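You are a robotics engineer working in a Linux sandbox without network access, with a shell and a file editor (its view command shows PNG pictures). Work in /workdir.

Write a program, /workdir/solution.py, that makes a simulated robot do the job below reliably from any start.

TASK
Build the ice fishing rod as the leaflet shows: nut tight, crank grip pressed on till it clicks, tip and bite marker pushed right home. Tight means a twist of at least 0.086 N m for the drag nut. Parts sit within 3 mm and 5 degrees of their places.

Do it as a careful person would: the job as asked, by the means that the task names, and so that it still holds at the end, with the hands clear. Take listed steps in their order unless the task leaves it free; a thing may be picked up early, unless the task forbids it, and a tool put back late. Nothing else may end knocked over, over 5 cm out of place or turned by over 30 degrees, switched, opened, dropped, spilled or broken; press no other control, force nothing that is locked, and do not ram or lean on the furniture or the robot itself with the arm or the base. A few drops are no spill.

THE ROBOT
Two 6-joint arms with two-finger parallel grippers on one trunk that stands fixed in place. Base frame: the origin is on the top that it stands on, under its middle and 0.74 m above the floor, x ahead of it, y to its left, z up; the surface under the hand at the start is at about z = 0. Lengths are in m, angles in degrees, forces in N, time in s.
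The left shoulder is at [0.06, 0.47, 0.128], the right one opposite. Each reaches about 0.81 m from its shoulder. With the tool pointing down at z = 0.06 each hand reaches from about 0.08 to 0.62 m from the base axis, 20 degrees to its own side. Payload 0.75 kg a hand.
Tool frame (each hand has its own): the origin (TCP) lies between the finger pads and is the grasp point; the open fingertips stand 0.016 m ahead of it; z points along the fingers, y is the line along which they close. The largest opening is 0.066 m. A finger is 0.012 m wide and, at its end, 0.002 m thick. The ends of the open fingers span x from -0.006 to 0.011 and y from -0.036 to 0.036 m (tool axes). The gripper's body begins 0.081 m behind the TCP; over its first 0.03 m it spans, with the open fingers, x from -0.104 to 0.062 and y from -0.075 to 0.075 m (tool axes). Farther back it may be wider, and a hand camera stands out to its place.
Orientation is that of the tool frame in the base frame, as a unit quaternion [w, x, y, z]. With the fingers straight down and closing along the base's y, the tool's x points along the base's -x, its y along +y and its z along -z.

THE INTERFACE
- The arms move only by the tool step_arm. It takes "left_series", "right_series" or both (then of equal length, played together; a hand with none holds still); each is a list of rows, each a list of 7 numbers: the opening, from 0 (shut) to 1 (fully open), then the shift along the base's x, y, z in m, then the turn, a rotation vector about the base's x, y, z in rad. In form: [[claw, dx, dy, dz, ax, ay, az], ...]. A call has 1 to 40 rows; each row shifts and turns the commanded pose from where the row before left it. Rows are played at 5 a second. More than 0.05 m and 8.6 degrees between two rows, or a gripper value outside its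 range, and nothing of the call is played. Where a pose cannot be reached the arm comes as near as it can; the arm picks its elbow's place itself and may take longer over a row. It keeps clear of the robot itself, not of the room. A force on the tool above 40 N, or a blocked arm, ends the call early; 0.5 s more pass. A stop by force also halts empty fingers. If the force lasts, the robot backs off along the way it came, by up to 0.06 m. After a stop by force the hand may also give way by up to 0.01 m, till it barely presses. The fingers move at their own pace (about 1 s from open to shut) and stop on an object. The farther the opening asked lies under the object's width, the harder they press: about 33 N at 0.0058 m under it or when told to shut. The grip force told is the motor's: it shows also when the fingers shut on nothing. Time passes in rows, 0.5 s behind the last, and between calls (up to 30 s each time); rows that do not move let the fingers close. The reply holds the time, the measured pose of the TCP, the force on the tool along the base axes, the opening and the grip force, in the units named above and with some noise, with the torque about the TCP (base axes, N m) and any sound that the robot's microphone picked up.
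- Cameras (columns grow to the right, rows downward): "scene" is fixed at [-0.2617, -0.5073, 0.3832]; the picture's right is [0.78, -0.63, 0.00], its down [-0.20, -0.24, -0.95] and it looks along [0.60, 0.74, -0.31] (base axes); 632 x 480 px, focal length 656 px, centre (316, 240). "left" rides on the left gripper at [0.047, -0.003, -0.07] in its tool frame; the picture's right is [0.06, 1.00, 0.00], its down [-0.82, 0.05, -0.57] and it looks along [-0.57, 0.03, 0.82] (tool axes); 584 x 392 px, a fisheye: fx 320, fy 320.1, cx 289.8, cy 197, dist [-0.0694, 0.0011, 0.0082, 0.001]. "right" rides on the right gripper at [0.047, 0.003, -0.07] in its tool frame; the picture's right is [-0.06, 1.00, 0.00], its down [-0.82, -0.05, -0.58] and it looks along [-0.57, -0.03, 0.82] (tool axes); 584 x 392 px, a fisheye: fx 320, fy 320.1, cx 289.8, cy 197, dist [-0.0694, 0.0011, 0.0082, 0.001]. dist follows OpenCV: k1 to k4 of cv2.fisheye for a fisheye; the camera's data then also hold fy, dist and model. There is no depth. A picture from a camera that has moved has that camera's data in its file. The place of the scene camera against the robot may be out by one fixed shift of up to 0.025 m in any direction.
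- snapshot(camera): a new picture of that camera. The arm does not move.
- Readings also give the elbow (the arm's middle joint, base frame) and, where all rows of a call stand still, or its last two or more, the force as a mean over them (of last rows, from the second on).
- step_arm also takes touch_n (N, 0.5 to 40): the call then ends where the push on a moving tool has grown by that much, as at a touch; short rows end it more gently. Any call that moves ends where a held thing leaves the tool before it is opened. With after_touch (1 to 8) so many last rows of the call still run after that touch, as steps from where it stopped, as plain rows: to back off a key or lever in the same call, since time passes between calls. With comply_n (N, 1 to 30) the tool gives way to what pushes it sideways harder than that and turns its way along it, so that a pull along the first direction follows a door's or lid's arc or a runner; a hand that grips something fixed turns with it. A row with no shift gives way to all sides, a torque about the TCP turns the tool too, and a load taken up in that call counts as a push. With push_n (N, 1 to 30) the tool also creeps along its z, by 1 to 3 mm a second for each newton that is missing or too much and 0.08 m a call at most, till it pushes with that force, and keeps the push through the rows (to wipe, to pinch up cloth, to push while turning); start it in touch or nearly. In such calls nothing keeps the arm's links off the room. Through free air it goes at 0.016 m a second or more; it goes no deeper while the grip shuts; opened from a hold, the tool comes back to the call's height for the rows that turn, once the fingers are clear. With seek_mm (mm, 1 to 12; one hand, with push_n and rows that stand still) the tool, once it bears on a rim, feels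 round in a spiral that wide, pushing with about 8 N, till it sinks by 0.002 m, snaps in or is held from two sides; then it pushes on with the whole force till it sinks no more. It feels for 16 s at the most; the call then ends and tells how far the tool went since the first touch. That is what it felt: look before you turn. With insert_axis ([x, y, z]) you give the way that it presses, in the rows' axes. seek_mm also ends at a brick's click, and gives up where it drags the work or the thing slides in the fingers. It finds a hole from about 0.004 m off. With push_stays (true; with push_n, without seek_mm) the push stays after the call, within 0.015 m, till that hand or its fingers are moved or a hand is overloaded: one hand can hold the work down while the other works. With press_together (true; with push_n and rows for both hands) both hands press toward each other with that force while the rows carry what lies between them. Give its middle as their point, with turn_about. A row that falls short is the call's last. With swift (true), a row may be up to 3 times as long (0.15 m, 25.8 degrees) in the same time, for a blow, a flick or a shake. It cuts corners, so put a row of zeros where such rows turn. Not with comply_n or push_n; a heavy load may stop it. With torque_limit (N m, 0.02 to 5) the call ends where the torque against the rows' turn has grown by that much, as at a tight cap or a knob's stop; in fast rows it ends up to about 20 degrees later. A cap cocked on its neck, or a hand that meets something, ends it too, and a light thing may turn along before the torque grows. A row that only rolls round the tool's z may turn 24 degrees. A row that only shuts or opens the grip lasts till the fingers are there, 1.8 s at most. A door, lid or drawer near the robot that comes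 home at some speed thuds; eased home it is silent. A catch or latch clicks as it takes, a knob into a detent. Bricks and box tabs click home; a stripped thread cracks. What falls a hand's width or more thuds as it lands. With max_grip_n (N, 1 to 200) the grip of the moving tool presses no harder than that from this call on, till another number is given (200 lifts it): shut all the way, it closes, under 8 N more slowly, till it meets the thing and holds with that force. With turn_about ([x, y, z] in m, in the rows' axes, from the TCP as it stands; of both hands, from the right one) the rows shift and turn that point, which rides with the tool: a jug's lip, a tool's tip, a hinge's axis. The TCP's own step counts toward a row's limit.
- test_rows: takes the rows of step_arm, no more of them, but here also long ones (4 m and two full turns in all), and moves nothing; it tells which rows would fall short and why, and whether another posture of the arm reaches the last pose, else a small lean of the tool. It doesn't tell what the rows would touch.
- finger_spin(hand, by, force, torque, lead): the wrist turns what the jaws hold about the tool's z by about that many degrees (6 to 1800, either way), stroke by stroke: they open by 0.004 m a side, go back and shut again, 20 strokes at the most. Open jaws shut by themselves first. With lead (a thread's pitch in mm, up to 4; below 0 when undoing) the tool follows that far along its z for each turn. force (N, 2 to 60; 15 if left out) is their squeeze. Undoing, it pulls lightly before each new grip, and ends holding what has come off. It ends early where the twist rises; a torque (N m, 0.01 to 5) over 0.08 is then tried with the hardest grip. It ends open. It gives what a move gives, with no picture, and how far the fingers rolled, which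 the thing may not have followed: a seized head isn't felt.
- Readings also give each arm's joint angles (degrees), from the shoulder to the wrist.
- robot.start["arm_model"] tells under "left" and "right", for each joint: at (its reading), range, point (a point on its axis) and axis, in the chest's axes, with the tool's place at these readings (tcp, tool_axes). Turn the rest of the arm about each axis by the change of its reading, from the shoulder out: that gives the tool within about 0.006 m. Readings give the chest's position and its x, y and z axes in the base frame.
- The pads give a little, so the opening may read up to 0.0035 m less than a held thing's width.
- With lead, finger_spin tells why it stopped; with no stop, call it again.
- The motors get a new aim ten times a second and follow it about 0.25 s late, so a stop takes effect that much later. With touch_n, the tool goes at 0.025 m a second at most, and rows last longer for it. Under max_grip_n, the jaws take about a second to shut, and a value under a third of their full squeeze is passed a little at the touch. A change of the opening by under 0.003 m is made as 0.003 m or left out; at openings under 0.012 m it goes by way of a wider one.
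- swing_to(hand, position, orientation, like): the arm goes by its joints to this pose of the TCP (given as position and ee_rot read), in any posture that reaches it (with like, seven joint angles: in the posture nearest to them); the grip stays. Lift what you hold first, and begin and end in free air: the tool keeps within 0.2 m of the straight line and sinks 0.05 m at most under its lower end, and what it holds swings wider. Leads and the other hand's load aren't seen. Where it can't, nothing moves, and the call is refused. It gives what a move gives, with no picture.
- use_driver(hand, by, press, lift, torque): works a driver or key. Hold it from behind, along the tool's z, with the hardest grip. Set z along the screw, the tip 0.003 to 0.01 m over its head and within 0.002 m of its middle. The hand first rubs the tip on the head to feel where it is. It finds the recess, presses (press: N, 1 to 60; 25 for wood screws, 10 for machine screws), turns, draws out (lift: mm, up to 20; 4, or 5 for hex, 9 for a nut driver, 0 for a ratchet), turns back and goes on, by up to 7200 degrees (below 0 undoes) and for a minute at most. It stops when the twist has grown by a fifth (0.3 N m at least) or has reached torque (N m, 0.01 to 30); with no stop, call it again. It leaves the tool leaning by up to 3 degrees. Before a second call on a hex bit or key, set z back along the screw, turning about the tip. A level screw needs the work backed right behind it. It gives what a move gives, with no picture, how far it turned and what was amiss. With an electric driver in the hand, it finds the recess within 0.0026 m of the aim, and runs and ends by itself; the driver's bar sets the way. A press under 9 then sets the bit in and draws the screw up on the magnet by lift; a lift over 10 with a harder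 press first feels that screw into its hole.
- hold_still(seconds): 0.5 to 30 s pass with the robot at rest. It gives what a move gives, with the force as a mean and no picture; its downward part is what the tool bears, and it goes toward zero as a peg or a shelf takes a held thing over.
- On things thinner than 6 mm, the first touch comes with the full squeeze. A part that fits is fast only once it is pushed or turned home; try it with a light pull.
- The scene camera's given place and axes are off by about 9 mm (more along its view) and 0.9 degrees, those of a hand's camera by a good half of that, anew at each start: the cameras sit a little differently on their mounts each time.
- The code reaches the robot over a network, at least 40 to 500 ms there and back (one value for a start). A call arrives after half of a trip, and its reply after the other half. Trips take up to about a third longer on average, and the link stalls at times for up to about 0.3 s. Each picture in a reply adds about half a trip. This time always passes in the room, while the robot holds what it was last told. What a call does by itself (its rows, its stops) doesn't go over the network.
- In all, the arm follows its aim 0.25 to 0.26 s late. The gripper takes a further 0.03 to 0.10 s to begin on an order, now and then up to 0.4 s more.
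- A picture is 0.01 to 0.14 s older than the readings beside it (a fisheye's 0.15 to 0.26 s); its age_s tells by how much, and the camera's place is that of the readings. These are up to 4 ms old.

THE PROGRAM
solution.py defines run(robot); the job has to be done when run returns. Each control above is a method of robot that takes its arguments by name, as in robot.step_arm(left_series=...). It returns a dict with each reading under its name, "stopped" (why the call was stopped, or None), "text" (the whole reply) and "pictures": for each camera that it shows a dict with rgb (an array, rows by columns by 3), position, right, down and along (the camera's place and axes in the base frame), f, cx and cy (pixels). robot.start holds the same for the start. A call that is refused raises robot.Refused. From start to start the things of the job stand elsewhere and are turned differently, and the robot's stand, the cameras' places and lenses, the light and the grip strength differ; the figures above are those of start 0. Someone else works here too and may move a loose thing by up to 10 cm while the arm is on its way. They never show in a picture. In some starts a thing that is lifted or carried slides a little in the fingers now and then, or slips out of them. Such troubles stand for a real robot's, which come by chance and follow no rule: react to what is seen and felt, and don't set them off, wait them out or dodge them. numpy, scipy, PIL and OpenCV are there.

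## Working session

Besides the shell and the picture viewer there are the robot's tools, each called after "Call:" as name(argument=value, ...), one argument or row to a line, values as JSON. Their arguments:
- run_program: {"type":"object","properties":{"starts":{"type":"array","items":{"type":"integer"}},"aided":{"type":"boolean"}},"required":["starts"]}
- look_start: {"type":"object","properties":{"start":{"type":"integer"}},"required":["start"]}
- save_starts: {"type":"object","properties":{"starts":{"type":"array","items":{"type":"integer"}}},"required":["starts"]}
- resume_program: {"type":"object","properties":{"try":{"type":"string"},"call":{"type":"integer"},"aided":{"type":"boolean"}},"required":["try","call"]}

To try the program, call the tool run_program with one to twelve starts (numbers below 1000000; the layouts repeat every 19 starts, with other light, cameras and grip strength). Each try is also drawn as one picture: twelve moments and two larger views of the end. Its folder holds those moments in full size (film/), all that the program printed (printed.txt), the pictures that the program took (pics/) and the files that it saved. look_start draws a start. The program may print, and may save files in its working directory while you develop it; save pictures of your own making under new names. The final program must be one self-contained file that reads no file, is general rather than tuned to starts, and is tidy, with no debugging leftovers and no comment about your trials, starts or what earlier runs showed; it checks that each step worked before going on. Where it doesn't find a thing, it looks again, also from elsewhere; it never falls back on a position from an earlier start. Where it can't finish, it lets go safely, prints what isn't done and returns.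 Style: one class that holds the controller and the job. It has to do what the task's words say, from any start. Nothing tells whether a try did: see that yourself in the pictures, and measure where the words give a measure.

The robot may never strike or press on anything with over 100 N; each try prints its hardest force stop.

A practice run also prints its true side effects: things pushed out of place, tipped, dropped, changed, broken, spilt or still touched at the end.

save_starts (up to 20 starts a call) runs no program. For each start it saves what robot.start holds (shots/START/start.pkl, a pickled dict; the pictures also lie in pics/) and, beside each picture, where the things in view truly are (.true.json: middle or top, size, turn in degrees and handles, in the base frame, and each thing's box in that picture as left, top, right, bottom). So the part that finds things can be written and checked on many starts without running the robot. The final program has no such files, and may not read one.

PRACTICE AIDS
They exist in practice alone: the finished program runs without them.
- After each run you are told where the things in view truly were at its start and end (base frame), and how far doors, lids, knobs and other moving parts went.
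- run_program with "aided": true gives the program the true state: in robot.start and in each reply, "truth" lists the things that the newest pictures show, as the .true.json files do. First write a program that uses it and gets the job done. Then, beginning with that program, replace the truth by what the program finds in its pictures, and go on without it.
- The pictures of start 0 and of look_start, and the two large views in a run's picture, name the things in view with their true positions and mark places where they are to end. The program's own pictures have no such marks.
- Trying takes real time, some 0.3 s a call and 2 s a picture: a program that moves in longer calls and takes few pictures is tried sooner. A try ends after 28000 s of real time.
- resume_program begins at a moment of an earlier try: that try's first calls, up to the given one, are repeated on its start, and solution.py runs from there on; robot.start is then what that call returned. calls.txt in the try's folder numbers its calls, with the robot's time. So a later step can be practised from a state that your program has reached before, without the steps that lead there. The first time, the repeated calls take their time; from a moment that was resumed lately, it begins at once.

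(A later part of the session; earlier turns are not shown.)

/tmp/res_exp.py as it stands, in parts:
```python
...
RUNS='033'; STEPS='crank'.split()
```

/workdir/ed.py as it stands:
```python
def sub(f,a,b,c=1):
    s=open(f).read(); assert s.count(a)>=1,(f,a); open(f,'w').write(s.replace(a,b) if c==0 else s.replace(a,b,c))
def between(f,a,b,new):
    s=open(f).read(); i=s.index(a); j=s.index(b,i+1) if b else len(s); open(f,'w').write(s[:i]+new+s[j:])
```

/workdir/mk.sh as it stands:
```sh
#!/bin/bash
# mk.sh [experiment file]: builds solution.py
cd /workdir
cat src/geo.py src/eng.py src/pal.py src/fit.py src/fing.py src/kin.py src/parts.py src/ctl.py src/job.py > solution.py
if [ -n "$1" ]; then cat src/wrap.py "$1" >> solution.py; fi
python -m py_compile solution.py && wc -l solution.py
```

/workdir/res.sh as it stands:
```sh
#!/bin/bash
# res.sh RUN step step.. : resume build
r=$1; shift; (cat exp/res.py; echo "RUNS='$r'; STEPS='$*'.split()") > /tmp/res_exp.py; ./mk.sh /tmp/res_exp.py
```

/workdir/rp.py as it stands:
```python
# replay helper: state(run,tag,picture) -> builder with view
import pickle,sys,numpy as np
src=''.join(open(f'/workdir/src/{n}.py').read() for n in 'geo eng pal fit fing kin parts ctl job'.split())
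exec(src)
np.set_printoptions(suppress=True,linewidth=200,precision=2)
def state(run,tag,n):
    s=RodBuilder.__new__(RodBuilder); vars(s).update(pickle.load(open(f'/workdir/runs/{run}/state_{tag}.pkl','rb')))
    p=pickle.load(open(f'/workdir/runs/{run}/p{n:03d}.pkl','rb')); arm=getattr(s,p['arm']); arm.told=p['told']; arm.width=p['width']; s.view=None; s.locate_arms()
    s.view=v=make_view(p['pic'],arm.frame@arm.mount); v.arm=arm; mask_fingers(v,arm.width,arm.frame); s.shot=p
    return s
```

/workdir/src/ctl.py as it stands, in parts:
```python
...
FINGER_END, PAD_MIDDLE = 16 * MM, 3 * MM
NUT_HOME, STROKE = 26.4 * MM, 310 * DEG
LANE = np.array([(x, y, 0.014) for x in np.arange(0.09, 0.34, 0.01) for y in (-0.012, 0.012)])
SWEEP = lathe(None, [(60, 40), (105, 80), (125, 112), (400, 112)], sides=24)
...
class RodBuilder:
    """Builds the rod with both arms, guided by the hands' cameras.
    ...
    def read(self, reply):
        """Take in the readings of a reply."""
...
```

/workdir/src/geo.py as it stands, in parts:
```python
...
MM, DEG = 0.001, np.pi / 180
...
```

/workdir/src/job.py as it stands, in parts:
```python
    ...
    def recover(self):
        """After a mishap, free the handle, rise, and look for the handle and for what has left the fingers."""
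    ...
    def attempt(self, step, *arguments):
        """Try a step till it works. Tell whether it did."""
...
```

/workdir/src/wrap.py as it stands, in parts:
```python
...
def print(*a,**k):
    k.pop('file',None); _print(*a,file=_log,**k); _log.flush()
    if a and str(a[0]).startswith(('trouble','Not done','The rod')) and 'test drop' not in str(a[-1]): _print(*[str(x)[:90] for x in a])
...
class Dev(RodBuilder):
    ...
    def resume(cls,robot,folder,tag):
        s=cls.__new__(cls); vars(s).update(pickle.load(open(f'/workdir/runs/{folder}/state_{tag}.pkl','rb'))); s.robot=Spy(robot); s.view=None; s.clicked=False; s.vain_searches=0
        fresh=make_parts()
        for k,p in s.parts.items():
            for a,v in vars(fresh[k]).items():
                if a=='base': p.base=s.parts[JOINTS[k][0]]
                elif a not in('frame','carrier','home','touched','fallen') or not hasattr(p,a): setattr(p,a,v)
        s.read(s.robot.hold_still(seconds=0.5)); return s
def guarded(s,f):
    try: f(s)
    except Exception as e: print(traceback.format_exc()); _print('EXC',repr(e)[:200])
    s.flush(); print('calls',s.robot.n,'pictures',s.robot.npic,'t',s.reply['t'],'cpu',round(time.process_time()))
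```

```bash
cd /workdir && python - <<'E'
from ed import *
sub('src/ctl.py',"NUT_HOME, STROKE = 26.4 * MM, 310 * DEG\n","NUT_HOME, STROKE, SLANTS = 26.4 * MM, 310 * DEG, np.array([47, -43, 2]) * DEG\n")
E
for s in 49 50 51 52 42 41; do echo == $s; grep -n "checkpoint\|trouble" runs/038_start$s/log.txt | cut -c1-90; done; cat exp/res.py | head -3; cat src/geo.py | sed -n 1,71p
```

```text
== 49
42:trouble: test drop handle
43:== checkpoint r49 call 49 t 61.9 zero L [-0.2  0.2 -0.4  0.4 -1.1  3.7] R [-0.1  0.  -0
53:trouble: the fingers did not close on the handle
54:== checkpoint r76 call 76 t 88.8 zero L [-0.2  0.7 -0.8  0.6 -0.7  3.6] R [-0.1  0.  -0
80:trouble: the fingers did not close on the handle
81:== checkpoint r119 call 119 t 139.9 zero L [-0.4  1.  -1.   0.6 -0.6  3.6] R [-0.   0.1
106:trouble: the fingers did not close on the handle
107:== checkpoint r161 call 161 t 190.5 zero L [-0.4  1.1 -1.1  0.6 -0.5  3.5] R [ 0.   0.
134:trouble: the fingers did not close on the handle
135:== checkpoint r205 call 205 t 243.2 zero L [-0.5  1.2 -1.3  0.6 -0.4  3.5] R [ 0.1  0.
160:trouble: the fingers did not close on the handle
161:== checkpoint r248 call 248 t 294.5 zero L [-0.5  1.3 -1.3  0.7 -0.3  3.5] R [ 0.1  0.
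== 50
40:== checkpoint handle call 41 t 62.9 zero L [-0.5  0.1  0.5  4.8 -1.8 -0.7] R [-1.  -0.4
55:trouble: test drop cork
56:== checkpoint r75 call 75 t 101.5 zero L [-0.4  0.2  0.3  4.6 -1.7 -0.6] R [-1.  -0.4 -
64:== checkpoint cork call 91 t 122.8 zero L [-0.4  0.2  0.3  4.7 -1.7 -0.7] R [-1.  -0.4 
75:trouble: test drop spool
76:== checkpoint r116 call 116 t 154.0 zero L [-0.8  0.2  0.4  4.6 -1.7 -0.6] R [-1.2 -0.1
133:trouble: the spool does not slide down the spindle
134:== checkpoint r295 call 295 t 368.8 zero L [-1.1  0.2  0.5  4.7 -1.8 -0.6] R [-1.   0.
168:trouble: the spool does not slide down the spindle
169:== checkpoint r409 call 409 t 487.3 zero L [-1.1  0.2  0.5  4.7 -1.8 -0.6] R [-1.   0.
203:trouble: the spool does not slide down the spindle
204:== checkpoint r531 call 531 t 608.3 zero L [-1.1  0.2  0.5  4.7 -1.8 -0.6] R [-1.   0.
238:trouble: the spool does not slide down the spindle
239:== checkpoint r635 call 635 t 712.7 zero L [-1.1  0.2  0.5  4.7 -1.9 -0.6] R [-1.   0.
273:trouble: the spool does not slide down the spindle
274:== checkpoint r748 call 748 t 832.9 zero L [-1.1  0.2  0.5  4.6 -1.9 -0.6] R [-1.   0.
== 51
33:== checkpoint handle call 39 t 49.3 zero L [ 0.3 -0.2 -0.6 -1.1 -0.1  1.1] R [ 0.  -0.1
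48:trouble: test drop cork
49:== checkpoint r73 call 73 t 89.1 zero L [ 0.3 -0.2 -0.3 -1.7  0.9  1.2] R [-0.3 -0.3  0
57:== checkpoint cork call 89 t 109.6 zero L [ 0.3 -0.1 -0.3 -1.6  1.   1.1] R [-0.3 -0.3 
69:trouble: test drop spool
70:== checkpoint r108 call 108 t 133.8 zero L [ 0.4 -0.1 -0.2 -1.6  1.   1.1] R [-0.3 -0.2
93:== checkpoint spool call 185 t 240.3 zero L [ 0.6 -0.2 -0.  -1.6  0.9  1.2] R [-0.6 -0.
105:trouble: test drop brass
106:== checkpoint r204 call 204 t 271.7 zero L [ 0.6 -0.2 -0.  -1.6  0.9  1.2] R [-0.6 -0.
122:trouble: test drop handle
123:== checkpoint r245 call 245 t 330.5 zero L [ 0.6 -0.2  0.  -1.6  0.8  1.1] R [-0.6 -0.
158:== checkpoint brass call 355 t 443.5 zero L [ 0.6 -0.2  0.  -1.6  0.8  1.1] R [-0.6 -0
173:trouble: test drop nut
174:== checkpoint r388 call 388 t 475.7 zero L [ 0.6 -0.2  0.  -1.6  0.8  1.1] R [-0.7 -0.
206:trouble: not found: drag nut
207:== checkpoint r457 call 457 t 574.7 zero L [ 0.7 -0.2  0.1 -1.5  0.7  1. ] R [-0.9 -0.
237:trouble: not found: drag nut
238:== checkpoint r519 call 519 t 663.1 zero L [ 0.8 -0.2 -0.  -1.5  0.7  1. ] R [-1.  -0.
270:trouble: not found: drag nut
271:== checkpoint r581 call 581 t 751.8 zero L [ 0.8 -0.2 -0.  -1.5  0.7  1.1] R [-1.  -0.
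301:trouble: not found: drag nut
302:== checkpoint r643 call 643 t 840.3 zero L [ 0.7 -0.2 -0.  -1.5  0.6  1.1] R [-1.  -0.
332:trouble: not found: drag nut
333:== checkpoint r707 call 707 t 942.2 zero L [ 0.7 -0.1 -0.1 -1.5  0.7  1.1] R [-1.  -0.
== 52
34:== checkpoint handle call 36 t 47.4 zero L [-0.3 -0.2 -0.2 -2.3  1.6 -4. ] R [0. 0. 0. 
49:trouble: test drop cork
50:== checkpoint r80 call 80 t 100.2 zero L [-0.2 -0.1 -0.3 -2.4  1.5 -4.1] R [0. 0. 0. 0.
58:== checkpoint cork call 96 t 123.2 zero L [-0.2 -0.1 -0.2 -2.4  1.5 -4.2] R [0. 0. 0. 0
73:trouble: test drop spool
74:== checkpoint r132 call 132 t 167.6 zero L [ 1.  -0.4  0.1 -2.3  1.4 -4.2] R [ 0.6 -1.2
82:== checkpoint spool call 148 t 190.6 zero L [ 1.  -0.4  0.1 -2.3  1.4 -4.3] R [ 0.5 -1.
97:trouble: test drop brass
98:== checkpoint r179 call 179 t 229.8 zero L [ 1.1 -0.4  0.1 -2.3  1.3 -4.2] R [ 0.5 -1.2
111:== checkpoint brass call 214 t 272.4 zero L [ 1.1 -0.4  0.2 -2.3  1.2 -4.2] R [ 0.5 -1
123:trouble: test drop nut
124:== checkpoint r242 call 242 t 311.0 zero L [ 1.1 -0.4  0.3 -2.3  1.1 -4.3] R [ 0.5 -1.
178:trouble: the fingers did not close on the nut
179:== checkpoint r422 call 422 t 653.4 zero L [ 1.2 -0.6  0.5 -2.4  0.9 -4.3] R [ 0.4 -1.
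216:trouble: not found: drag nut
217:== checkpoint r495 call 495 t 788.4 zero L [ 1.6 -0.5  0.5 -2.4  0.9 -4.3] R [ 0.1 -1.
252:trouble: not found: drag nut
253:== checkpoint r557 call 557 t 887.2 zero L [ 1.8 -0.5  0.4 -2.5  0.9 -4.2] R [ 0.  -1.
286:trouble: not found: drag nut
287:== checkpoint r619 call 619 t 985.8 zero L [ 1.9 -0.5  0.4 -2.5  0.9 -4.1] R [-0.  -1.
322:trouble: not found: drag nut
323:== checkpoint r683 call 683 t 1100.9 zero L [ 1.9 -0.5  0.3 -2.5  0.9 -4.1] R [-0.1 -1
== 42
35:== checkpoint handle call 35 t 43.6 zero L [ 0.  -0.1 -0.4  0.4 -2.3  1.8] R [0. 0. 0. 
50:trouble: test drop cork
51:== checkpoint r75 call 75 t 86.5 zero L [ 0.1 -0.1 -0.3  0.2 -2.4  1.9] R [0. 0. 0. 0. 
59:== checkpoint cork call 91 t 107.2 zero L [ 0.1 -0.1 -0.3  0.1 -2.4  2. ] R [0. 0. 0. 0
72:trouble: test drop spool
73:== checkpoint r117 call 117 t 139.2 zero L [-0.3 -0.2 -0.2  0.1 -2.4  2. ] R [-1.8 -0.1
81:== checkpoint spool call 133 t 160.6 zero L [-0.3 -0.2 -0.2  0.1 -2.4  2. ] R [-1.8 -0.
96:trouble: test drop brass
97:== checkpoint r167 call 167 t 202.2 zero L [-0.3 -0.2 -0.2  0.  -2.4  2. ] R [-1.8 -0.1
137:trouble: not found: brass washer
138:== checkpoint r236 call 236 t 301.2 zero L [-0.6 -0.  -0.4  0.1 -2.4  2. ] R [-1.6 -0.
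176:trouble: not found: brass washer
177:== checkpoint r298 call 298 t 392.0 zero L [-0.7 -0.  -0.4  0.1 -2.5  2. ] R [-1.6 -0.
214:trouble: not found: brass washer
215:== checkpoint r360 call 360 t 483.4 zero L [-0.8 -0.  -0.4  0.1 -2.5  2. ] R [-1.6 -0.
251:trouble: not found: brass washer
252:== checkpoint r422 call 422 t 574.9 zero L [-0.8 -0.  -0.5  0.2 -2.5  2. ] R [-1.7 -0.
289:trouble: not found: brass washer
290:== checkpoint r484 call 484 t 665.9 zero L [-0.8 -0.  -0.4  0.2 -2.6  2. ] R [-1.7 -0.
== 41
40:== checkpoint handle call 42 t 49.3 zero L [ 0.9  0.2 -0.4  0.7  2.   4.5] R [ 0.   0.1
55:trouble: test drop cork
56:== checkpoint r83 call 83 t 95.5 zero L [ 1.1  0.4 -0.4  0.5  2.1  4.7] R [ 0.1  0.1 -0
64:== checkpoint cork call 99 t 115.2 zero L [ 1.1  0.4 -0.4  0.5  2.1  4.6] R [ 0.1  0.1 
80:== checkpoint spool call 148 t 161.3 zero L [ 1.1  0.4 -0.4  0.5  2.1  4.7] R [ 0.1 -0.
91:trouble: test drop brass
92:== checkpoint r173 call 173 t 194.9 zero L [ 1.2  0.3 -0.4  0.5  2.1  4.7] R [ 0.1 -0.1
105:== checkpoint brass call 211 t 238.7 zero L [ 1.1  0.4 -0.4  0.6  2.1  4.7] R [ 0.1 -0
167:== checkpoint nut call 419 t 564.6 zero L [ 1.1  0.3 -0.1  0.5  1.8  4.6] R [ 0.2 -0. 
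178:trouble: no grasp for the crank grip is within reach
179:== checkpoint r448 call 448 t 604.4 zero L [1.1 0.2 0.1 0.4 1.7 4.6] R [ 0.2 -0.   0.1
196:trouble: test drop crank
197:== checkpoint r490 call 490 t 657.1 zero L [1.1 0.2 0.1 0.4 1.7 4.6] R [ 0.2 -0.   0.1
237:== checkpoint crank call 605 t 817.7 zero L [1.  0.2 0.2 0.4 1.7 4.6] R [ 0.3 -0.1  0.
254:trouble: test drop tip
255:== checkpoint r663 call 663 t 869.9 zero L [1.  0.2 0.2 0.4 1.7 4.6] R [ 0.2 -0.   0.1
259:trouble: stopped in row 8 (right hand): the force on the tool passed its limit at 50 N
260:== checkpoint r685 call 685 t 900.2 zero L [1.  0.2 0.2 0.4 1.7 4.6] R [ 0.2 -0.   0.1
321:trouble: not found: handle
322:== checkpoint r745 call 745 t 987.4 zero L [1.1 0.1 0.2 0.4 1.7 4.6] R [ 0.3 -0.   0.1
372:trouble: not found: handle
373:== checkpoint r796 call 796 t 1055.6 zero L [1.2 0.2 0.1 0.2 1.7 5. ] R [ 0.2 -0.1  0.
423:trouble: not found: handle
424:== checkpoint r847 call 847 t 1123.8 zero L [ 1.3  0.3 -0.1  0.1  1.8  5.3] R [ 0.1 -0
474:trouble: not found: handle
475:== checkpoint r898 call 898 t 1192.5 zero L [ 1.4  0.4 -0.3  0.1  1.8  5.5] R [-0.  -0
def go(s):
    for name in STEPS:
        step={'handle': s.lay_out_handle, 'nut': s.fit_nut, 'crank': s.fit_crank, 'tip': s.push_on, 'marker': s.push_on}.get(name,s.slip_on)
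from types import SimpleNamespace as Record

import cv2
import numpy as np
from scipy.ndimage import percentile_filter
from scipy.spatial import ConvexHull
from scipy.spatial.transform import Rotation

MM, DEG = 0.001, np.pi / 180
UP = np.array([0.0, 0.0, 1.0])


# ---------------------------------------------------------------- geometry

def turn(vector):
    return Rotation.from_rotvec(vector).as_matrix()


def turn_vector(matrix):
    return Rotation.from_matrix(matrix).as_rotvec()


def rot_x(angle):
    c, s = np.cos(angle), np.sin(angle)
    return np.array([[1, 0, 0], [0, c, -s], [0, s, c]])


def rot_y(angle):
    c, s = np.cos(angle), np.sin(angle)
    return np.array([[c, 0, s], [0, 1, 0], [-s, 0, c]])


def rot_z(angle):
    c, s = np.cos(angle), np.sin(angle)
    return np.array([[c, -s, 0], [s, c, 0], [0, 0, 1]])


def pose(rotation=np.eye(3), position=(0, 0, 0)):
    frame = np.eye(4)
    frame[:3, :3], frame[:3, 3] = rotation, position
    return frame


def offset(x=0.0, y=0.0, z=0.0):
    return pose(position=(x, y, z))


def inverse(frame):
    return pose(frame[:3, :3].T, -frame[:3, :3].T @ frame[:3, 3])


def carry(frame, points):
    return np.asarray(points) @ frame[:3, :3].T + frame[:3, 3]


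def unit(vectors):
    return vectors / (np.linalg.norm(vectors, axis=-1, keepdims=True) + 1e-12)


def heading(vector):
    return np.arctan2(vector[1], vector[0])


def wrap(angle):
    return (angle + np.pi) % (2 * np.pi) - np.pi


def swing(start, end):
    """The shortest rotation that takes one direction to another."""
    normal = np.cross(start, end)
    return turn(unit(normal) * np.arctan2(np.linalg.norm(normal), np.dot(start, end)))
```

```bash
cd /workdir && cat > exp/res.py <<'E'
def go(s):
    if s.tag[1].isdigit():
        try: RodBuilder.recover(s)
        except Mishap as e:
            print('trouble:',e); s.attempt(lambda: None) ; 
            for _ in range(3):
                try: s.recover(); break
                except Mishap as e: print('trouble:',e)
    for name in STEPS:
        step={'handle': s.lay_out_handle, 'nut': s.fit_nut, 'crank': s.fit_crank, 'tip': s.push_on, 'marker': s.push_on}.get(name,s.slip_on)
        if not s.attempt(s.take_step,step,s.parts[name]): return print('Not done',name)
def run(robot):
    import glob,re
    t=robot.start['t']
    for f in sorted(glob.glob('/workdir/runs/0[3-9]*/log.txt'))[::-1]:
        for tag,tt in re.findall(r'== checkpoint (\w+) call \d+ t ([\d.]+)',open(f).read()):
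            if abs(float(tt)-t)<0.051 and f.split('/')[3][:3] in RUNS:
                s=Dev.resume(robot,f.split('/')[3],tag); _print('resumed',f,tag); s.tag=tag
                return guarded(s,go)
    _print('no checkpoint',t)
E
./res.sh 038 handle cork
```

```text
1997 solution.py
```

Call:
resume_program(
  try="038_start49",
  call=49,
  aided=true,
)

```text
start 49: the program ran to its end; ended at 62 s after 0 calls; force stops 0; side effects: none; picture: runs/039_start49/film.png
truly, at the start (base frame, m): rod handle middle [0.26, 0.105, 0.02], turned -148.0 degrees; cork washer middle [0.372, 0.366, 0.02], turned -116.0 degrees; red line spool middle [0.31, -0.203, 0.012], turned -43.0 degrees; brass washer middle [0.348, 0.317, 0.019], turned -116.0 degrees; yellow rod tip middle [0.479, 0.014, 0.02], turned -83.0 degrees; bite marker middle [0.433, 0.02, 0.02], turned -83.0 degrees; drag nut middle [0.377, 0.225, 0.007], turned -179.0 degrees; crank grip middle [0.551, 0.406, 0.006], turned 12.0 degrees; tip rest middle [0.455, 0.026, 0.011], turned -83.0 degrees; leaflet middle [0.636, 0.098, 0.133], turned -90.0 degrees; parts board middle [0.379, 0.38, 0.012], turned -116.0 degrees
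truly, at the end (base frame, m): rod handle middle [0.31, 0.032, 0.014], turned -104.0 degrees; cork washer middle [0.372, 0.366, 0.02], turned -116.0 degrees; red line spool middle [0.31, -0.203, 0.012], turned -43.0 degrees; brass washer middle [0.348, 0.317, 0.019], turned -116.0 degrees; yellow rod tip middle [0.479, 0.014, 0.02], turned -83.0 degrees; bite marker middle [0.433, 0.02, 0.02], turned -83.0 degrees; drag nut middle [0.377, 0.225, 0.007], turned -179.0 degrees; tip rest middle [0.455, 0.026, 0.011], turned -83.0 degrees; parts board middle [0.379, 0.38, 0.012], turned -116.0 degrees; leaflet middle [0.636, 0.098, 0.133], turned -90.0 degrees
no checkpoint 62.0
```

```bash
cd /workdir && sed -i "s/abs(float(tt)-t)<0.051 and f.split('\/')\[3\]\[:3\] in RUNS/abs(float(tt)-t)<1.5 and f.split('\/')[3].startswith(RUNS)/" exp/res.py && grep -n "RUNS" exp/res.py && ./res.sh 038_start49 handle cork
```

```text
17:            if abs(float(tt)-t)<1.5 and f.split('/')[3].startswith(RUNS):
1997 solution.py
```

Call:
resume_program(
  try="038_start49",
  call=49,
  aided=true,
)

```text
start 49: the program ran to its end; ended at 448 s after 303 calls; force stops 0; side effects: jig handle is still touched; picture: runs/040_start49/film.png
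truly, at the start (base frame, m): rod handle middle [0.26, 0.105, 0.02], turned -148.0 degrees; cork washer middle [0.372, 0.366, 0.02], turned -116.0 degrees; red line spool middle [0.31, -0.203, 0.012], turned -43.0 degrees; brass washer middle [0.348, 0.317, 0.019], turned -116.0 degrees; yellow rod tip middle [0.479, 0.014, 0.02], turned -83.0 degrees; bite marker middle [0.433, 0.02, 0.02], turned -83.0 degrees; drag nut middle [0.377, 0.225, 0.007], turned -179.0 degrees; crank grip middle [0.551, 0.406, 0.006], turned 12.0 degrees; tip rest middle [0.455, 0.026, 0.011], turned -83.0 degrees; leaflet middle [0.636, 0.098, 0.133], turned -90.0 degrees; parts board middle [0.379, 0.38, 0.012], turned -116.0 degrees
truly, at the end (base frame, m): rod handle middle [0.309, 0.03, 0.014], turned -102.0 degrees; cork washer middle [0.372, 0.366, 0.02], turned -116.0 degrees; red line spool middle [0.31, -0.203, 0.012], turned -43.0 degrees; brass washer middle [0.348, 0.317, 0.019], turned -116.0 degrees; yellow rod tip middle [0.479, 0.014, 0.02], turned -83.0 degrees; bite marker middle [0.433, 0.02, 0.02], turned -83.0 degrees; drag nut middle [0.377, 0.225, 0.007], turned -179.0 degrees; crank grip middle [0.551, 0.406, 0.006], turned 12.0 degrees; tip rest middle [0.455, 0.026, 0.011], turned -83.0 degrees; leaflet middle [0.636, 0.098, 0.133], turned -90.0 degrees; parts board middle [0.379, 0.38, 0.012], turned -116.0 degrees; ice fishing lure middle [0.63, -0.45, 0.006], turned -88.0 degrees
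resumed /workdir/runs/038_start49/log.txt r49
trouble: the fingers did not close on the handle
trouble: the fingers did not close on the handle
trouble: the fingers did not close on the handle
trouble: the fingers did not close on the handle
trouble: no grasp for the handle is within reach
trouble: the fingers did not close on the handle
trouble: the fingers did not close on the handle
trouble: the fingers did not close on the handle
trouble: the fingers did not close on the handle
trouble: the fingers did not close on the handle
Not done handle
```

```bash
cd /workdir && head -70 runs/040_start49/log.txt | cut -c1-200; cat cr.py; cat tum.py
```

```text
  [4] jaws left 8 -> 8.0 force 0.1
  [9] p1 track handle FAIL 0.00/0.88 s0 err [-75.5  24.7   0. ] yaw -4.9
  [12] p2 track handle ok 0.92/0.80 s0 err [1.  0.2 9.2] yaw -4.7
  [12] p2 search handle ok 0.92/0.80 s0 err [1.  0.2 9.2] yaw -4.7
  [16] p3 track handle ok 0.91/0.74 s0 err [-1.1  0.8  9.4] yaw -3.4
  [16] p3 search handle ok 0.91/0.74 s0 err [-1.1  0.8  9.4] yaw -3.4
  [23] p5 track handle ok 0.92/0.71 s0 err [-0.8  0.9  9.4] yaw -3.4
  [26] p6 track handle ok 0.89/0.68 s0 err [-1.2  1.1  9.5] yaw -3.4
  [31] p7 track handle ok 0.88/0.64 s0 err [-1.3  1.1  9.6] yaw -3.4
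    before grip handle [3.6 0.3 8.6]
  [34] jaws left 0 -> 34.2 force 26.2
trouble: the fingers did not close on the handle
== checkpoint r34 call 34 t 104.4 zero L [-0.2  0.2 -0.4  0.3 -1.   3.6] R [-0.1  0.  -0.1 -1.1 -0.6  0.1]
  [37] jaws left 42 -> 42.2 force 0.1
  [42] p8 track handle ok 0.93/0.96 s0 err [-0.4 -0.   9.7] yaw -3.5
  [46] p9 track handle ok 0.92/0.74 s0 err [-0.9  0.7  9. ] yaw -3.4
  [46] p9 search handle ok 0.92/0.74 s0 err [-0.9  0.7  9. ] yaw -3.4
  [53] p11 track handle ok 0.92/0.71 s0 err [-0.6  1.   9.2] yaw -3.3
  [56] p12 track handle ok 0.89/0.67 s0 err [-0.7  1.   9.3] yaw -3.4
  [64] p13 track handle ok 0.87/0.62 s0 err [-0.9  1.   9.3] yaw -3.4
    before grip handle [ 2.4 -0.3  8.1]
  [67] jaws left 0 -> 34.2 force 25.9
trouble: the fingers did not close on the handle
== checkpoint r67 call 67 t 147.0 zero L [-0.2  0.2 -0.4  0.3 -1.   3.7] R [-0.   0.  -0.1 -1.1 -0.5  0.1]
  [70] jaws left 42 -> 42.2 force 0.0
  [75] p14 track handle ok 0.93/0.97 s0 err [-0.1  0.4  9.4] yaw -3.4
  [79] p15 track handle ok 0.91/0.72 s0 err [-0.8  0.9  9.2] yaw -3.3
  [79] p15 search handle ok 0.91/0.72 s0 err [-0.8  0.9  9.2] yaw -3.3
  [86] p17 track handle ok 0.91/0.71 s0 err [-0.4  1.2  9.3] yaw -3.3
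  [89] p18 track handle ok 0.89/0.67 s0 err [-0.5  1.2  9.4] yaw -3.3
  [93] p19 track handle ok 0.87/0.65 s0 err [-0.6  1.3  9.5] yaw -3.3
    before grip handle [4.  0.2 9.9]
  [103] jaws left 0 -> 34.2 force 26.0
trouble: the fingers did not close on the handle
== checkpoint r103 call 103 t 191.7 zero L [-0.2  0.2 -0.4  0.2 -0.9  3.7] R [-0.   0.  -0.1 -1.1 -0.5  0.1]
  [106] jaws left 42 -> 42.2 force 0.1
  [111] p20 track handle ok 0.92/0.92 s0 err [-0.7  0.5  9.4] yaw -3.3
  [115] p21 track handle ok 0.92/0.72 s0 err [-1.2  1.1  9.5] yaw -3.3
  [115] p21 search handle ok 0.92/0.72 s0 err [-1.2  1.1  9.5] yaw -3.3
  [122] p23 track handle ok 0.92/0.70 s0 err [-1.1  1.3  9.6] yaw -3.3
  [125] p24 track handle ok 0.90/0.68 s0 err [-1.2  1.2  9.6] yaw -3.4
  [133] p25 track handle ok 0.87/0.65 s0 err [-1.2  1.2  9.6] yaw -3.4
    before grip handle [ 3.6 -0.1  8.9]
  [136] jaws left 0 -> 34.2 force 26.1
trouble: the fingers did not close on the handle
trouble: no grasp for the handle is within reach
== checkpoint r136 call 136 t 233.7 zero L [-0.2  0.2 -0.4  0.2 -0.9  3.7] R [-0.   0.  -0.1 -1.1 -0.5  0.1]
  [139] jaws left 42 -> 42.2 force 0.1
  [144] p26 track handle ok 0.92/0.95 s0 err [-0.8  0.6  9.7] yaw -3.3
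  [148] p27 track handle ok 0.91/0.74 s0 err [-1.3  0.9  9.4] yaw -3.3
  [148] p27 search handle ok 0.91/0.74 s0 err [-1.3  0.9  9.4] yaw -3.3
  [155] p29 track handle ok 0.91/0.70 s0 err [-1.   1.2  9.4] yaw -3.2
  [158] p30 track handle ok 0.89/0.67 s0 err [-1.1  1.1  9.4] yaw -3.3
  [164] p31 track handle ok 0.87/0.62 s0 err [-1.   1.1  9.5] yaw -3.3
    before grip handle [ 3.7 -0.2  7.6]
  [171] jaws left 0 -> 34.2 force 26.2
trouble: the fingers did not close on the handle
== checkpoint r171 call 171 t 277.6 zero L [-0.1  0.2 -0.4  0.2 -0.9  3.7] R [-0.   0.  -0.1 -1.1 -0.5  0.1]
  [174] jaws left 42 -> 42.2 force 0.1
  [179] p32 track handle ok 0.93/0.93 s0 err [-1.5 -0.3  9.6] yaw -3.5
  [183] p33 track handle ok 0.91/0.73 s0 err [-1.9  0.   9. ] yaw -3.4
  [183] p33 search handle ok 0.91/0.73 s0 err [-1.9  0.   9. ] yaw -3.4
  [190] p35 track handle ok 0.92/0.70 s0 err [-1.7  0.4  9.2] yaw -3.3
  [193] p36 track handle ok 0.89/0.67 s0 err [-1.6  0.4  9.3] yaw -3.4
  [197] p37 track handle ok 0.86/0.64 s0 err [-1.7  0.4  9.4] yaw -3.4
    before grip handle [ 2.2  0.4 10.2]
  [203] jaws left 0 -> 34.2 force 25.7
trouble: the fingers did not close on the handle
== checkpoint r203 call 203 t 319.8 zero L [-0.1  0.2 -0.4  0.2 -0.9  3.7] R [-0.   0.  -0.1 -1.1 -0.5  0.1]
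  [206] jaws left 42 -> 42.2 force 0.2
# cr.py part half run:start:pic ... : crops centred on a part's estimated place
import sys; from rp import *
part,half=sys.argv[1],int(sys.argv[2]); ims=[]; P=make_parts()
for a in sys.argv[3:]:
    if ':' not in a: part=a; continue
    r,st,n=a.split(':'); p=pickle.load(open(f'runs/{r}_start{st}/p{int(n):03d}.pkl','rb'))
    v=make_view(p['pic'],p['tool']@p['mount']); c=to_pixels(v,carry(p['frames'][part],P[part].middle))
    im=cv2.resize(cv2.getRectSubPix(np.ascontiguousarray(p['pic']['rgb'][...,::-1]),(2*half,2*half),tuple(map(float,c))),(300,300),interpolation=cv2.INTER_CUBIC)
    cv2.putText(im,a,(3,14),0,.45,(0,255,255)); ims.append(im)
while len(ims)%4 and len(ims)>4: ims.append(0*ims[0])
cv2.imwrite('/tmp/a.png',np.vstack([np.hstack(ims[i:i+4]) for i in range(0,len(ims),4)]))
import sys,glob; sys.path.insert(0,'/workdir')
from rp import *
T={'handle':'rod handle','spool':'red line spool','nut':'drag nut'}
def test(run,k,ns):
    part=make_parts()[k]; part.fallen=part.touched=True
    for n in ns:
        try: p=pickle.load(open(f'/workdir/runs/{run}/p{n:03d}.pkl','rb'))
        except FileNotFoundError: continue
        t=p['truth'].get(T[k])
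        if not t or t['centre'][2]>.022 and k!='handle' or p['holds']: continue
        v=make_view(p['pic'],p['tool']@p['mount']); mask_fingers(v,p['width'],p['tool']); o=[]; c=np.array(t['centre']); s=v.pose[:3,3]-c
        if np.linalg.norm(s)>.4: continue
        for g in blob_guesses(v,part):
            f=fit_resting(v,part,g)
            if f.merit>0.3: o.append(f"{np.arctan2(f.frame[2,1],f.frame[2,2])/DEG:.0f}:{f.merit:.2f}/{f.score:.2f}"+(f" pin {pin_bearing(v,f.frame,[])[1]:.2f}" if k=='spool' and f.frame[2,2]>0 else '')+('(far)' if np.linalg.norm(carry(f.frame,part.middle)-c)>.06 else ''))
        print(run[-2:],n,k,'tilt',t['tilt'],f'd {np.linalg.norm(s):.2f} obl {np.arccos(unit(s)[2])/DEG:.0f}',*o)
if __name__=='__main__':
    test('038_start52','nut',[41,42,43,*range(47,55)]); test('038_start51','nut',range(80,100)); test('038_start50','spool',range(17,35)); test('038_start49','handle',range(9,16))
```

View /workdir/runs/040_start49/film.png

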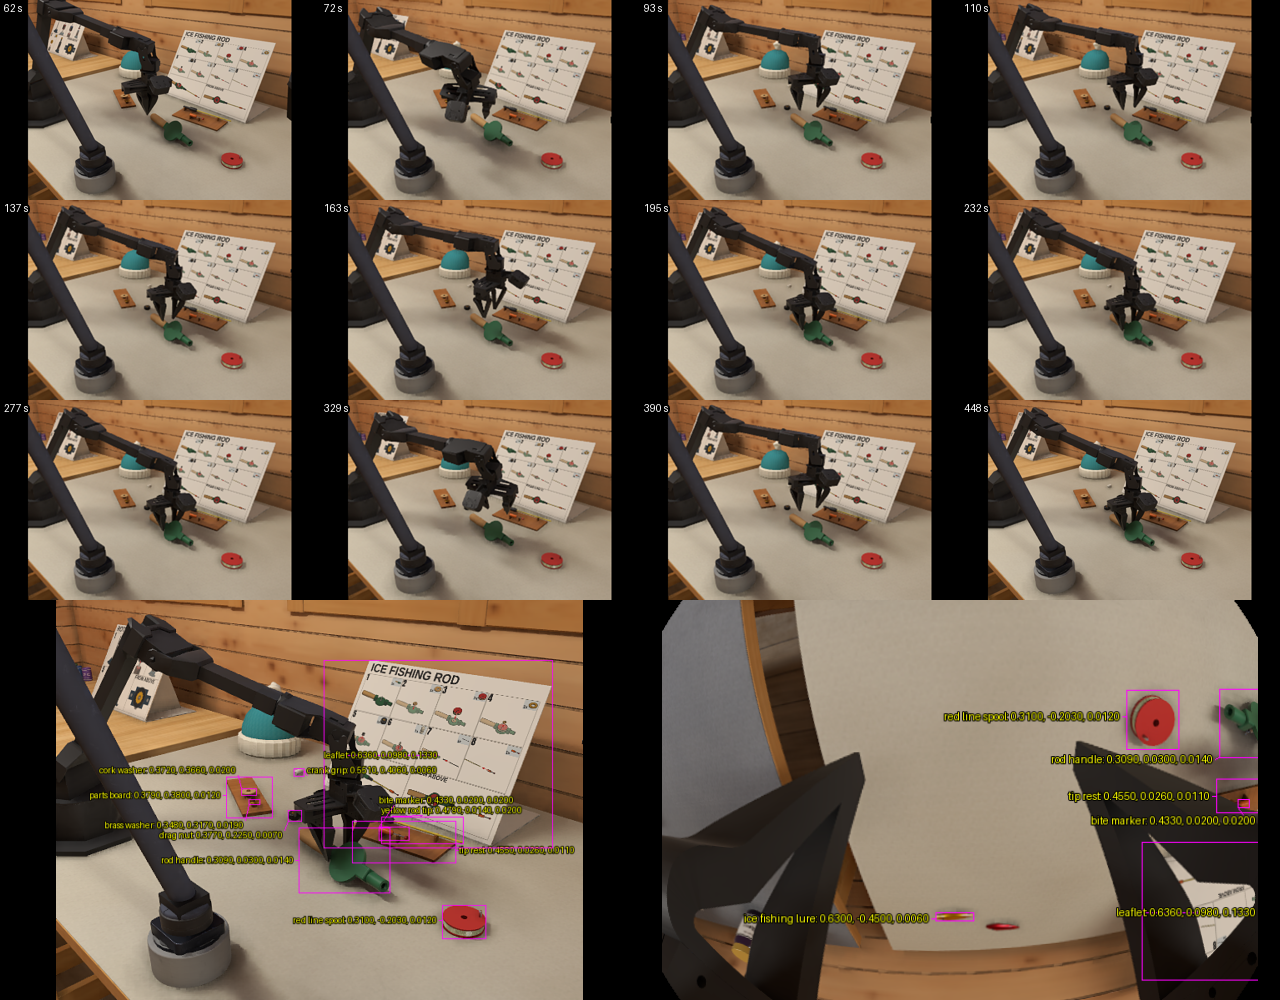

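```bash
cd /workdir && cat rp.py && cat src/fing.py src/kin.py && sed -n 1,140p src/eng.py
```

```text
# replay helper: state(run,tag,picture) -> builder with view
import pickle,sys,numpy as np
src=''.join(open(f'/workdir/src/{n}.py').read() for n in 'geo eng pal fit fing kin parts ctl job'.split())
exec(src)
np.set_printoptions(suppress=True,linewidth=200,precision=2)
def state(run,tag,n):
    s=RodBuilder.__new__(RodBuilder); vars(s).update(pickle.load(open(f'/workdir/runs/{run}/state_{tag}.pkl','rb')))
    p=pickle.load(open(f'/workdir/runs/{run}/p{n:03d}.pkl','rb')); arm=getattr(s,p['arm']); arm.told=p['told']; arm.width=p['width']; s.view=None; s.locate_arms()
    s.view=v=make_view(p['pic'],arm.frame@arm.mount); v.arm=arm; mask_fingers(v,arm.width,arm.frame); s.shot=p
    return s


# ---------------------------------------------------------------- the hands

OPENING, NO_LOAD = 0.066, np.zeros((0, 3))


def finger_solids(width, colour=None):
    """Both fingers at that opening in the tool frame: the tapered ends, then the knuckles."""
    end = [(x, y, 16) for x in (-1.2, 8.7) for y in (0, 1.6)] + [(x, y, -14) for x in (-12.1, 14.4) for y in (3, 15.6)]
    knuckle = [(x, y, -14) for x in (-12, 15) for y in (3, 16)] + [(x, y, -34) for x in (-19, 24) for y in (5, 44)]
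    knuckle += [(x, y, -62) for x in (-26, 30) for y in (7, 52)]
    return [solid(shade, (np.array(points) + (0, width / 2 / MM, 0)) * (1, side, 1) * MM)
            for points, shade in ((end, colour), (knuckle, None)) for side in (-1, 1)]


def hand_shape(width, load=NO_LOAD):
    """The hand at that opening: its solids, points on them and on its load, and the room that each point is to keep."""
    fingers = finger_solids(width)
    body = [block(None, (-38, -75, -115), (38, 75, -81)), block(None, (25, -22, -110), (62, 22, -64)),
            block(None, (-108, -28, -160), (-20, 28, -88)), block(None, (-45, -45, -230), (45, 45, -115))]
    groups = [(skin(fingers[:2], 0.005), MM), (skin(fingers[2:]), 4 * MM), (skin(body, 0.016), 8 * MM), (load, MM)]
    return Record(solids=fingers + body, points=np.vstack([points for points, _ in groups]),
                  margins=np.concatenate([np.full(len(points), margin) for points, margin in groups]))


def pointing(position, yaw, lean=0.0, side=0.0):
    """A tool pose with the fingers down and the camera toward the yaw; a positive lean dips the camera's side."""
    return pose(rot_z(yaw) @ np.diag([1.0, -1.0, -1.0]) @ rot_x(side) @ rot_y(-lean), position)


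def mask_fingers(view, width, tool):
    """Note in a view which pixels the fingers cover, with a margin, and how far off they are there."""
    rows, columns = view.free.shape
    grid = np.stack(np.meshgrid(np.arange(0.5, columns, 2), np.arange(0.5, rows, 2)), -1)
    pieces = [(piece, tool) for piece in finger_solids(width)]
    _, depth = first_hit(view.pose[:3, 3], to_rays(view, grid.reshape(-1, 2)), pieces)
    depth = cv2.resize(np.minimum(depth, 9).reshape(grid.shape[:2]), (columns, rows), interpolation=cv2.INTER_NEAREST)
    view.depth = (cv2.erode(depth, np.ones((7, 7), np.uint8)) * view.free).astype(np.float32)
    view.free = (view.depth > 1).astype(np.float32)


# ---------------------------------------------------------------- the arms' kinematics

UPPER_ARM, FOREARM, WRIST_TO_TCP = 0.3059, 0.3, 0.1997
JOINT_LOW = np.array([-170, -88, 14, -170, 14, -167]) * DEG
JOINT_HIGH = np.array([170, 78, 160, 170, 120, 166]) * DEG
STIFFNESS = np.array([140, 400, 550, 60, 250, 16])
LEAST_RETURN = np.array([0.025, 0.07, 0.05, 0.08, 0.08, 0.3]) * DEG
ZERO_SPREAD = np.array([1.0, 0.7, 0.8, 2.5, 2.0, 2.5]) * DEG
SAG_SPREAD = np.array([0.15, 0.2, 0.2, 0.3, 0.3, 0.3]) * DEG


def forward(shoulder, joints):
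    upper = rot_z(joints[0]) @ rot_y(joints[1])
    fore = upper @ rot_y(joints[2])
    tool = fore @ rot_z(joints[3]) @ rot_y(joints[4]) @ rot_z(joints[5])
    return pose(tool, shoulder + UPPER_ARM * upper[:, 2] + FOREARM * fore[:, 2] + WRIST_TO_TCP * tool[:, 2])


def backward(shoulder, tool):
    """The joint angles for a tool pose, with the elbow up."""
    wrist = tool[:3, 3] - WRIST_TO_TCP * tool[:3, 2] - shoulder
    bend = np.arccos(np.clip((wrist @ wrist - UPPER_ARM ** 2 - FOREARM ** 2) / (2 * UPPER_ARM * FOREARM), -1, 1))
    lift = np.arctan2(np.hypot(*wrist[:2]), wrist[2]) - np.arctan2(FOREARM * np.sin(bend), UPPER_ARM + FOREARM * np.cos(bend))
    rest = (rot_z(heading(wrist)) @ rot_y(lift + bend)).T @ tool[:3, :3]
    return np.array([heading(wrist), lift, bend, np.arctan2(rest[1, 2], rest[0, 2]),
                     np.arccos(np.clip(rest[2, 2], -1, 1)), np.arctan2(rest[2, 1], -rest[2, 0])])


def jacobian(shoulder, joints, point):
    """How a point that rides with the tool shifts, and how the tool turns, with each joint."""
    tool = forward(shoulder, joints)
    local = carry(inverse(tool), point)
    return np.array([difference(forward(shoulder, joints + 1e-5 * e), tool, local) for e in np.eye(6)]).T / 1e-5


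def slack(joints):
    """How far the joints stay from their limits."""
    return min((joints - JOINT_LOW).min(), (JOINT_HIGH - joints).min())


def friction(joints):
    """How far each joint trails its aim when it moves."""
    reach = UPPER_ARM * np.sin(joints[1]) + FOREARM * np.sin(joints[1] + joints[2])
    return np.array([0.17, 0.28 + 1.85 * reach, 0.5, 0.1, 0.24, 0.2]) * DEG


def straight(shoulder, start, goal, step):
    """Joint angles along a straight line between two tool poses, turning as the joints would."""
    first, last = backward(shoulder, start), backward(shoulder, goal)
    count = int(max(np.linalg.norm(goal[:3, 3] - start[:3, 3]) / step, np.abs(last - first).max() / (8 * DEG))) + 1
    path = []
    for share in np.arange(1, count + 1) / count:
        even = first + share * (last - first)
        joints = backward(shoulder, pose(forward(shoulder, even)[:3, :3], start[:3, 3] + share * (goal - start)[:3, 3]))
        path.append(joints if slack(joints) > -4 * DEG and np.abs(joints - even).max() < 50 * DEG else even)
    return path


# ---------------------------------------------------------------- shapes

def solid(colour, points):
    """A convex piece: its corners, its faces' planes, and its edges with the faces that meet there."""
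    points = np.asarray(points, float)
    hull = ConvexHull(points)
    _, first, face = np.unique(hull.equations.round(5) + 0.0, axis=0, return_index=True, return_inverse=True)
    face = face.ravel()
    own, corner = np.divmod(np.arange(3 * len(face)), 3)
    other = hull.neighbors[own, corner]
    keep = (own < other) & (face[own] != face[other])
    edges = np.c_[hull.simplices[own, (corner + 1) % 3], hull.simplices[own, (corner + 2) % 3]]
    middle = (points.min(0) + points.max(0)) / 2
    return Record(colour=colour, points=points, planes=hull.equations[first], edges=edges[keep],
                  faces=np.c_[face[own], face[other]][keep], middle=middle,
                  radius=np.linalg.norm(points - middle, axis=1).max())


def lathe(colour, profile, frame=np.eye(4), sides=36):
    """A round piece about the frame's z, from (height, radius) pairs in mm."""
    angles = np.arange(sides) * 2 * np.pi / sides
    points = [(r * np.cos(a), r * np.sin(a), z) for z, r in profile for a in angles]
    return solid(colour, carry(frame, np.array(points) * MM))


def block(colour, low, high, bevel=0.0):
    """A box between two corners in mm, with bevelled edges."""
    middle, half = np.add(low, high) / 2, np.subtract(high, low) / 2
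    signs = np.array([(x, y, z) for x in (-1, 1) for y in (-1, 1) for z in (-1, 1)])
    return solid(colour, np.vstack([middle + signs * (half - bevel * (1 - e)) for e in np.eye(3)]) * MM)


def skin(solids, spacing=0.012):
    """Points along the edges of solids, about that far apart."""
    points = []
    for piece in solids:
        dense = np.vstack([np.linspace(*ends, int(np.linalg.norm(ends[1] - ends[0]) / spacing) + 2)
                           for ends in piece.points[piece.edges]])
        points.append(dense[np.unique((2 * dense / spacing).round(), axis=0, return_index=True)[1]])
    return np.vstack(points)


def distance_to(pieces, points, margins=0.0, limit=0.04):
    """The least distance from points to the (solid, frame) pieces beyond each point's margin, up to a limit."""
    margins = np.broadcast_to(margins, len(points))
    for piece, frame in pieces:
        near = np.linalg.norm(points - carry(frame, piece.middle), axis=1) < piece.radius + limit + margins
        if near.any():
            beyond = carry(inverse(frame), points[near]) @ piece.planes[:, :3].T + piece.planes[:, 3]
            limit = min(limit, (beyond.max(1) - margins[near]).min())
    return limit


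# ---------------------------------------------------------------- cameras

def bent(view, angle):
    k, square = view.dist, angle * angle
    return angle * (1 + square * (k[0] + square * (k[1] + square * (k[2] + square * k[3]))))


def to_pixels(view, points):
    local = (points - view.pose[:3, 3]) @ view.pose[:3, :3]
    aside = np.hypot(local[..., 0], local[..., 1]) + 1e-12
    angle = np.minimum(np.arctan2(aside, local[..., 2]), 1.6)
    return view.centre + view.focal * (bent(view, angle) / aside)[..., None] * local[..., :2]


def to_rays(view, pixels):
    flat = (np.asarray(pixels, float) - view.centre) / view.focal
    table = np.linspace(0, 1.6, 800)
    angle = np.interp(np.linalg.norm(flat, axis=-1), bent(view, table), table)[..., None]
    return np.concatenate([unit(flat) * np.sin(angle), np.cos(angle)], -1) @ view.pose[:3, :3].T


def to_level(view, pixels, height):
    """Where the pixels' rays meet the level plane at that height."""
    rays, eye = to_rays(view, pixels), view.pose[:3, 3]
    return eye + rays * ((height - eye[2]) / np.minimum(rays[..., 2], -0.05))[..., None]


def sample(image, pixels):
    pixels = pixels.astype(np.float32)
    return cv2.remap(image, pixels[..., 0], pixels[..., 1], cv2.INTER_LINEAR, borderMode=cv2.BORDER_REPLICATE)


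def first_hit(eye, rays, pieces):
    """For each ray, the number of the first of the (solid, frame) pieces that it meets, or -1, and how far."""
    which, depth = np.full(len(rays), -1), np.full(len(rays), np.inf)
    for number, (piece, frame) in enumerate(pieces):
        start, ways = carry(inverse(frame), eye), rays @ frame[:3, :3]
        toward = piece.middle - start
        near = np.flatnonzero(toward @ toward - np.maximum(ways @ toward, 0) ** 2 < piece.radius ** 2)
        slope = ways[near] @ piece.planes[:, :3].T
        meet = -(piece.planes[:, :3] @ start + piece.planes[:, 3]) / np.where(slope == 0, 1e-12, slope)
        enter = np.where(slope < 0, meet, 0).max(1)
        hit = (enter < np.where(slope >= 0, meet, np.inf).min(1)) & (enter < depth[near])
        which[near[hit]], depth[near[hit]] = number, enter[hit]
    return which, depth


def outline(view, solids, frame, others=(), count=260):
    """Points on the visible colour borders of a part, with their outward normals in the picture."""
    eye = view.pose[:3, 3]
    local_eye = carry(inverse(frame), eye)
    starts, ends, owners = [], [], []
    for number, piece in enumerate(solids):
        if piece.colour:
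            front = piece.planes[:, :3] @ local_eye + piece.planes[:, 3] > 0
            edges = piece.edges[front[piece.faces[:, 0]] != front[piece.faces[:, 1]]]
            starts.append(piece.points[edges[:, 0]])
            ends.append(piece.points[edges[:, 1]])
            owners.append(np.full(len(edges), number))
    starts, ends, owners = np.vstack(starts), np.vstack(ends), np.concatenate(owners)
    lengths = np.linalg.norm(unit(starts - local_eye) - unit(ends - local_eye), axis=1) * view.focal[0]
    total = np.cumsum(lengths)
    spacing = max(total[-1] / count, 1.5)
    along = np.arange(spacing / 2, total[-1], spacing)
    edge = np.searchsorted(total, along)
    share = ((total[edge] - along) / lengths[edge])[:, None]
    points, owner = ends[edge] + share * (starts[edge] - ends[edge]), owners[edge]
    out = unit(np.cross(starts[edge] - local_eye, ends[edge] - local_eye))
    middles = np.array([piece.middle for piece in solids])[owner]
    out *= np.sign(np.sum(out * (points - middles), 1))[:, None]
    pixels = to_pixels(view, carry(frame, points))
    tangent = unit(to_pixels(view, carry(frame, points + 1e-5 * unit(ends[edge] - starts[edge]))) - pixels)
    normals = tangent[:, ::-1] * (1, -1)
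    normals *= np.sign(np.sum(normals * (to_pixels(view, carry(frame, points + 1e-5 * out)) - pixels), 1))[:, None]
    pieces = [(piece, frame) for piece in solids] + list(others)
    colours = np.array([piece.colour or '' for piece, _ in pieces] + ['open'])
    inner, _ = first_hit(eye, to_rays(view, pixels - 1.5 * normals), pieces)
    outer, behind = first_hit(eye, to_rays(view, pixels + 1.5 * normals), pieces)
    distance = np.linalg.norm(points - local_eye, axis=1)
    keep = (colours[inner] == colours[owner]) & (inner < len(solids)) & (colours[outer] != colours[owner])
    keep &= (behind > distance - MM) & (colours[outer] != '')
    wanted = colours[owner[keep]]
    keep &= sample(view.depth, pixels[None])[0] > np.where(colours[owner] == 'black', 8.9, distance + MM)
    return Record(points=points[keep], pixels=pixels[keep], normals=normals[keep], owner=owner[keep],
                  inside=colours[owner[keep]], outside=colours[outer[keep]], wanted=wanted)
```

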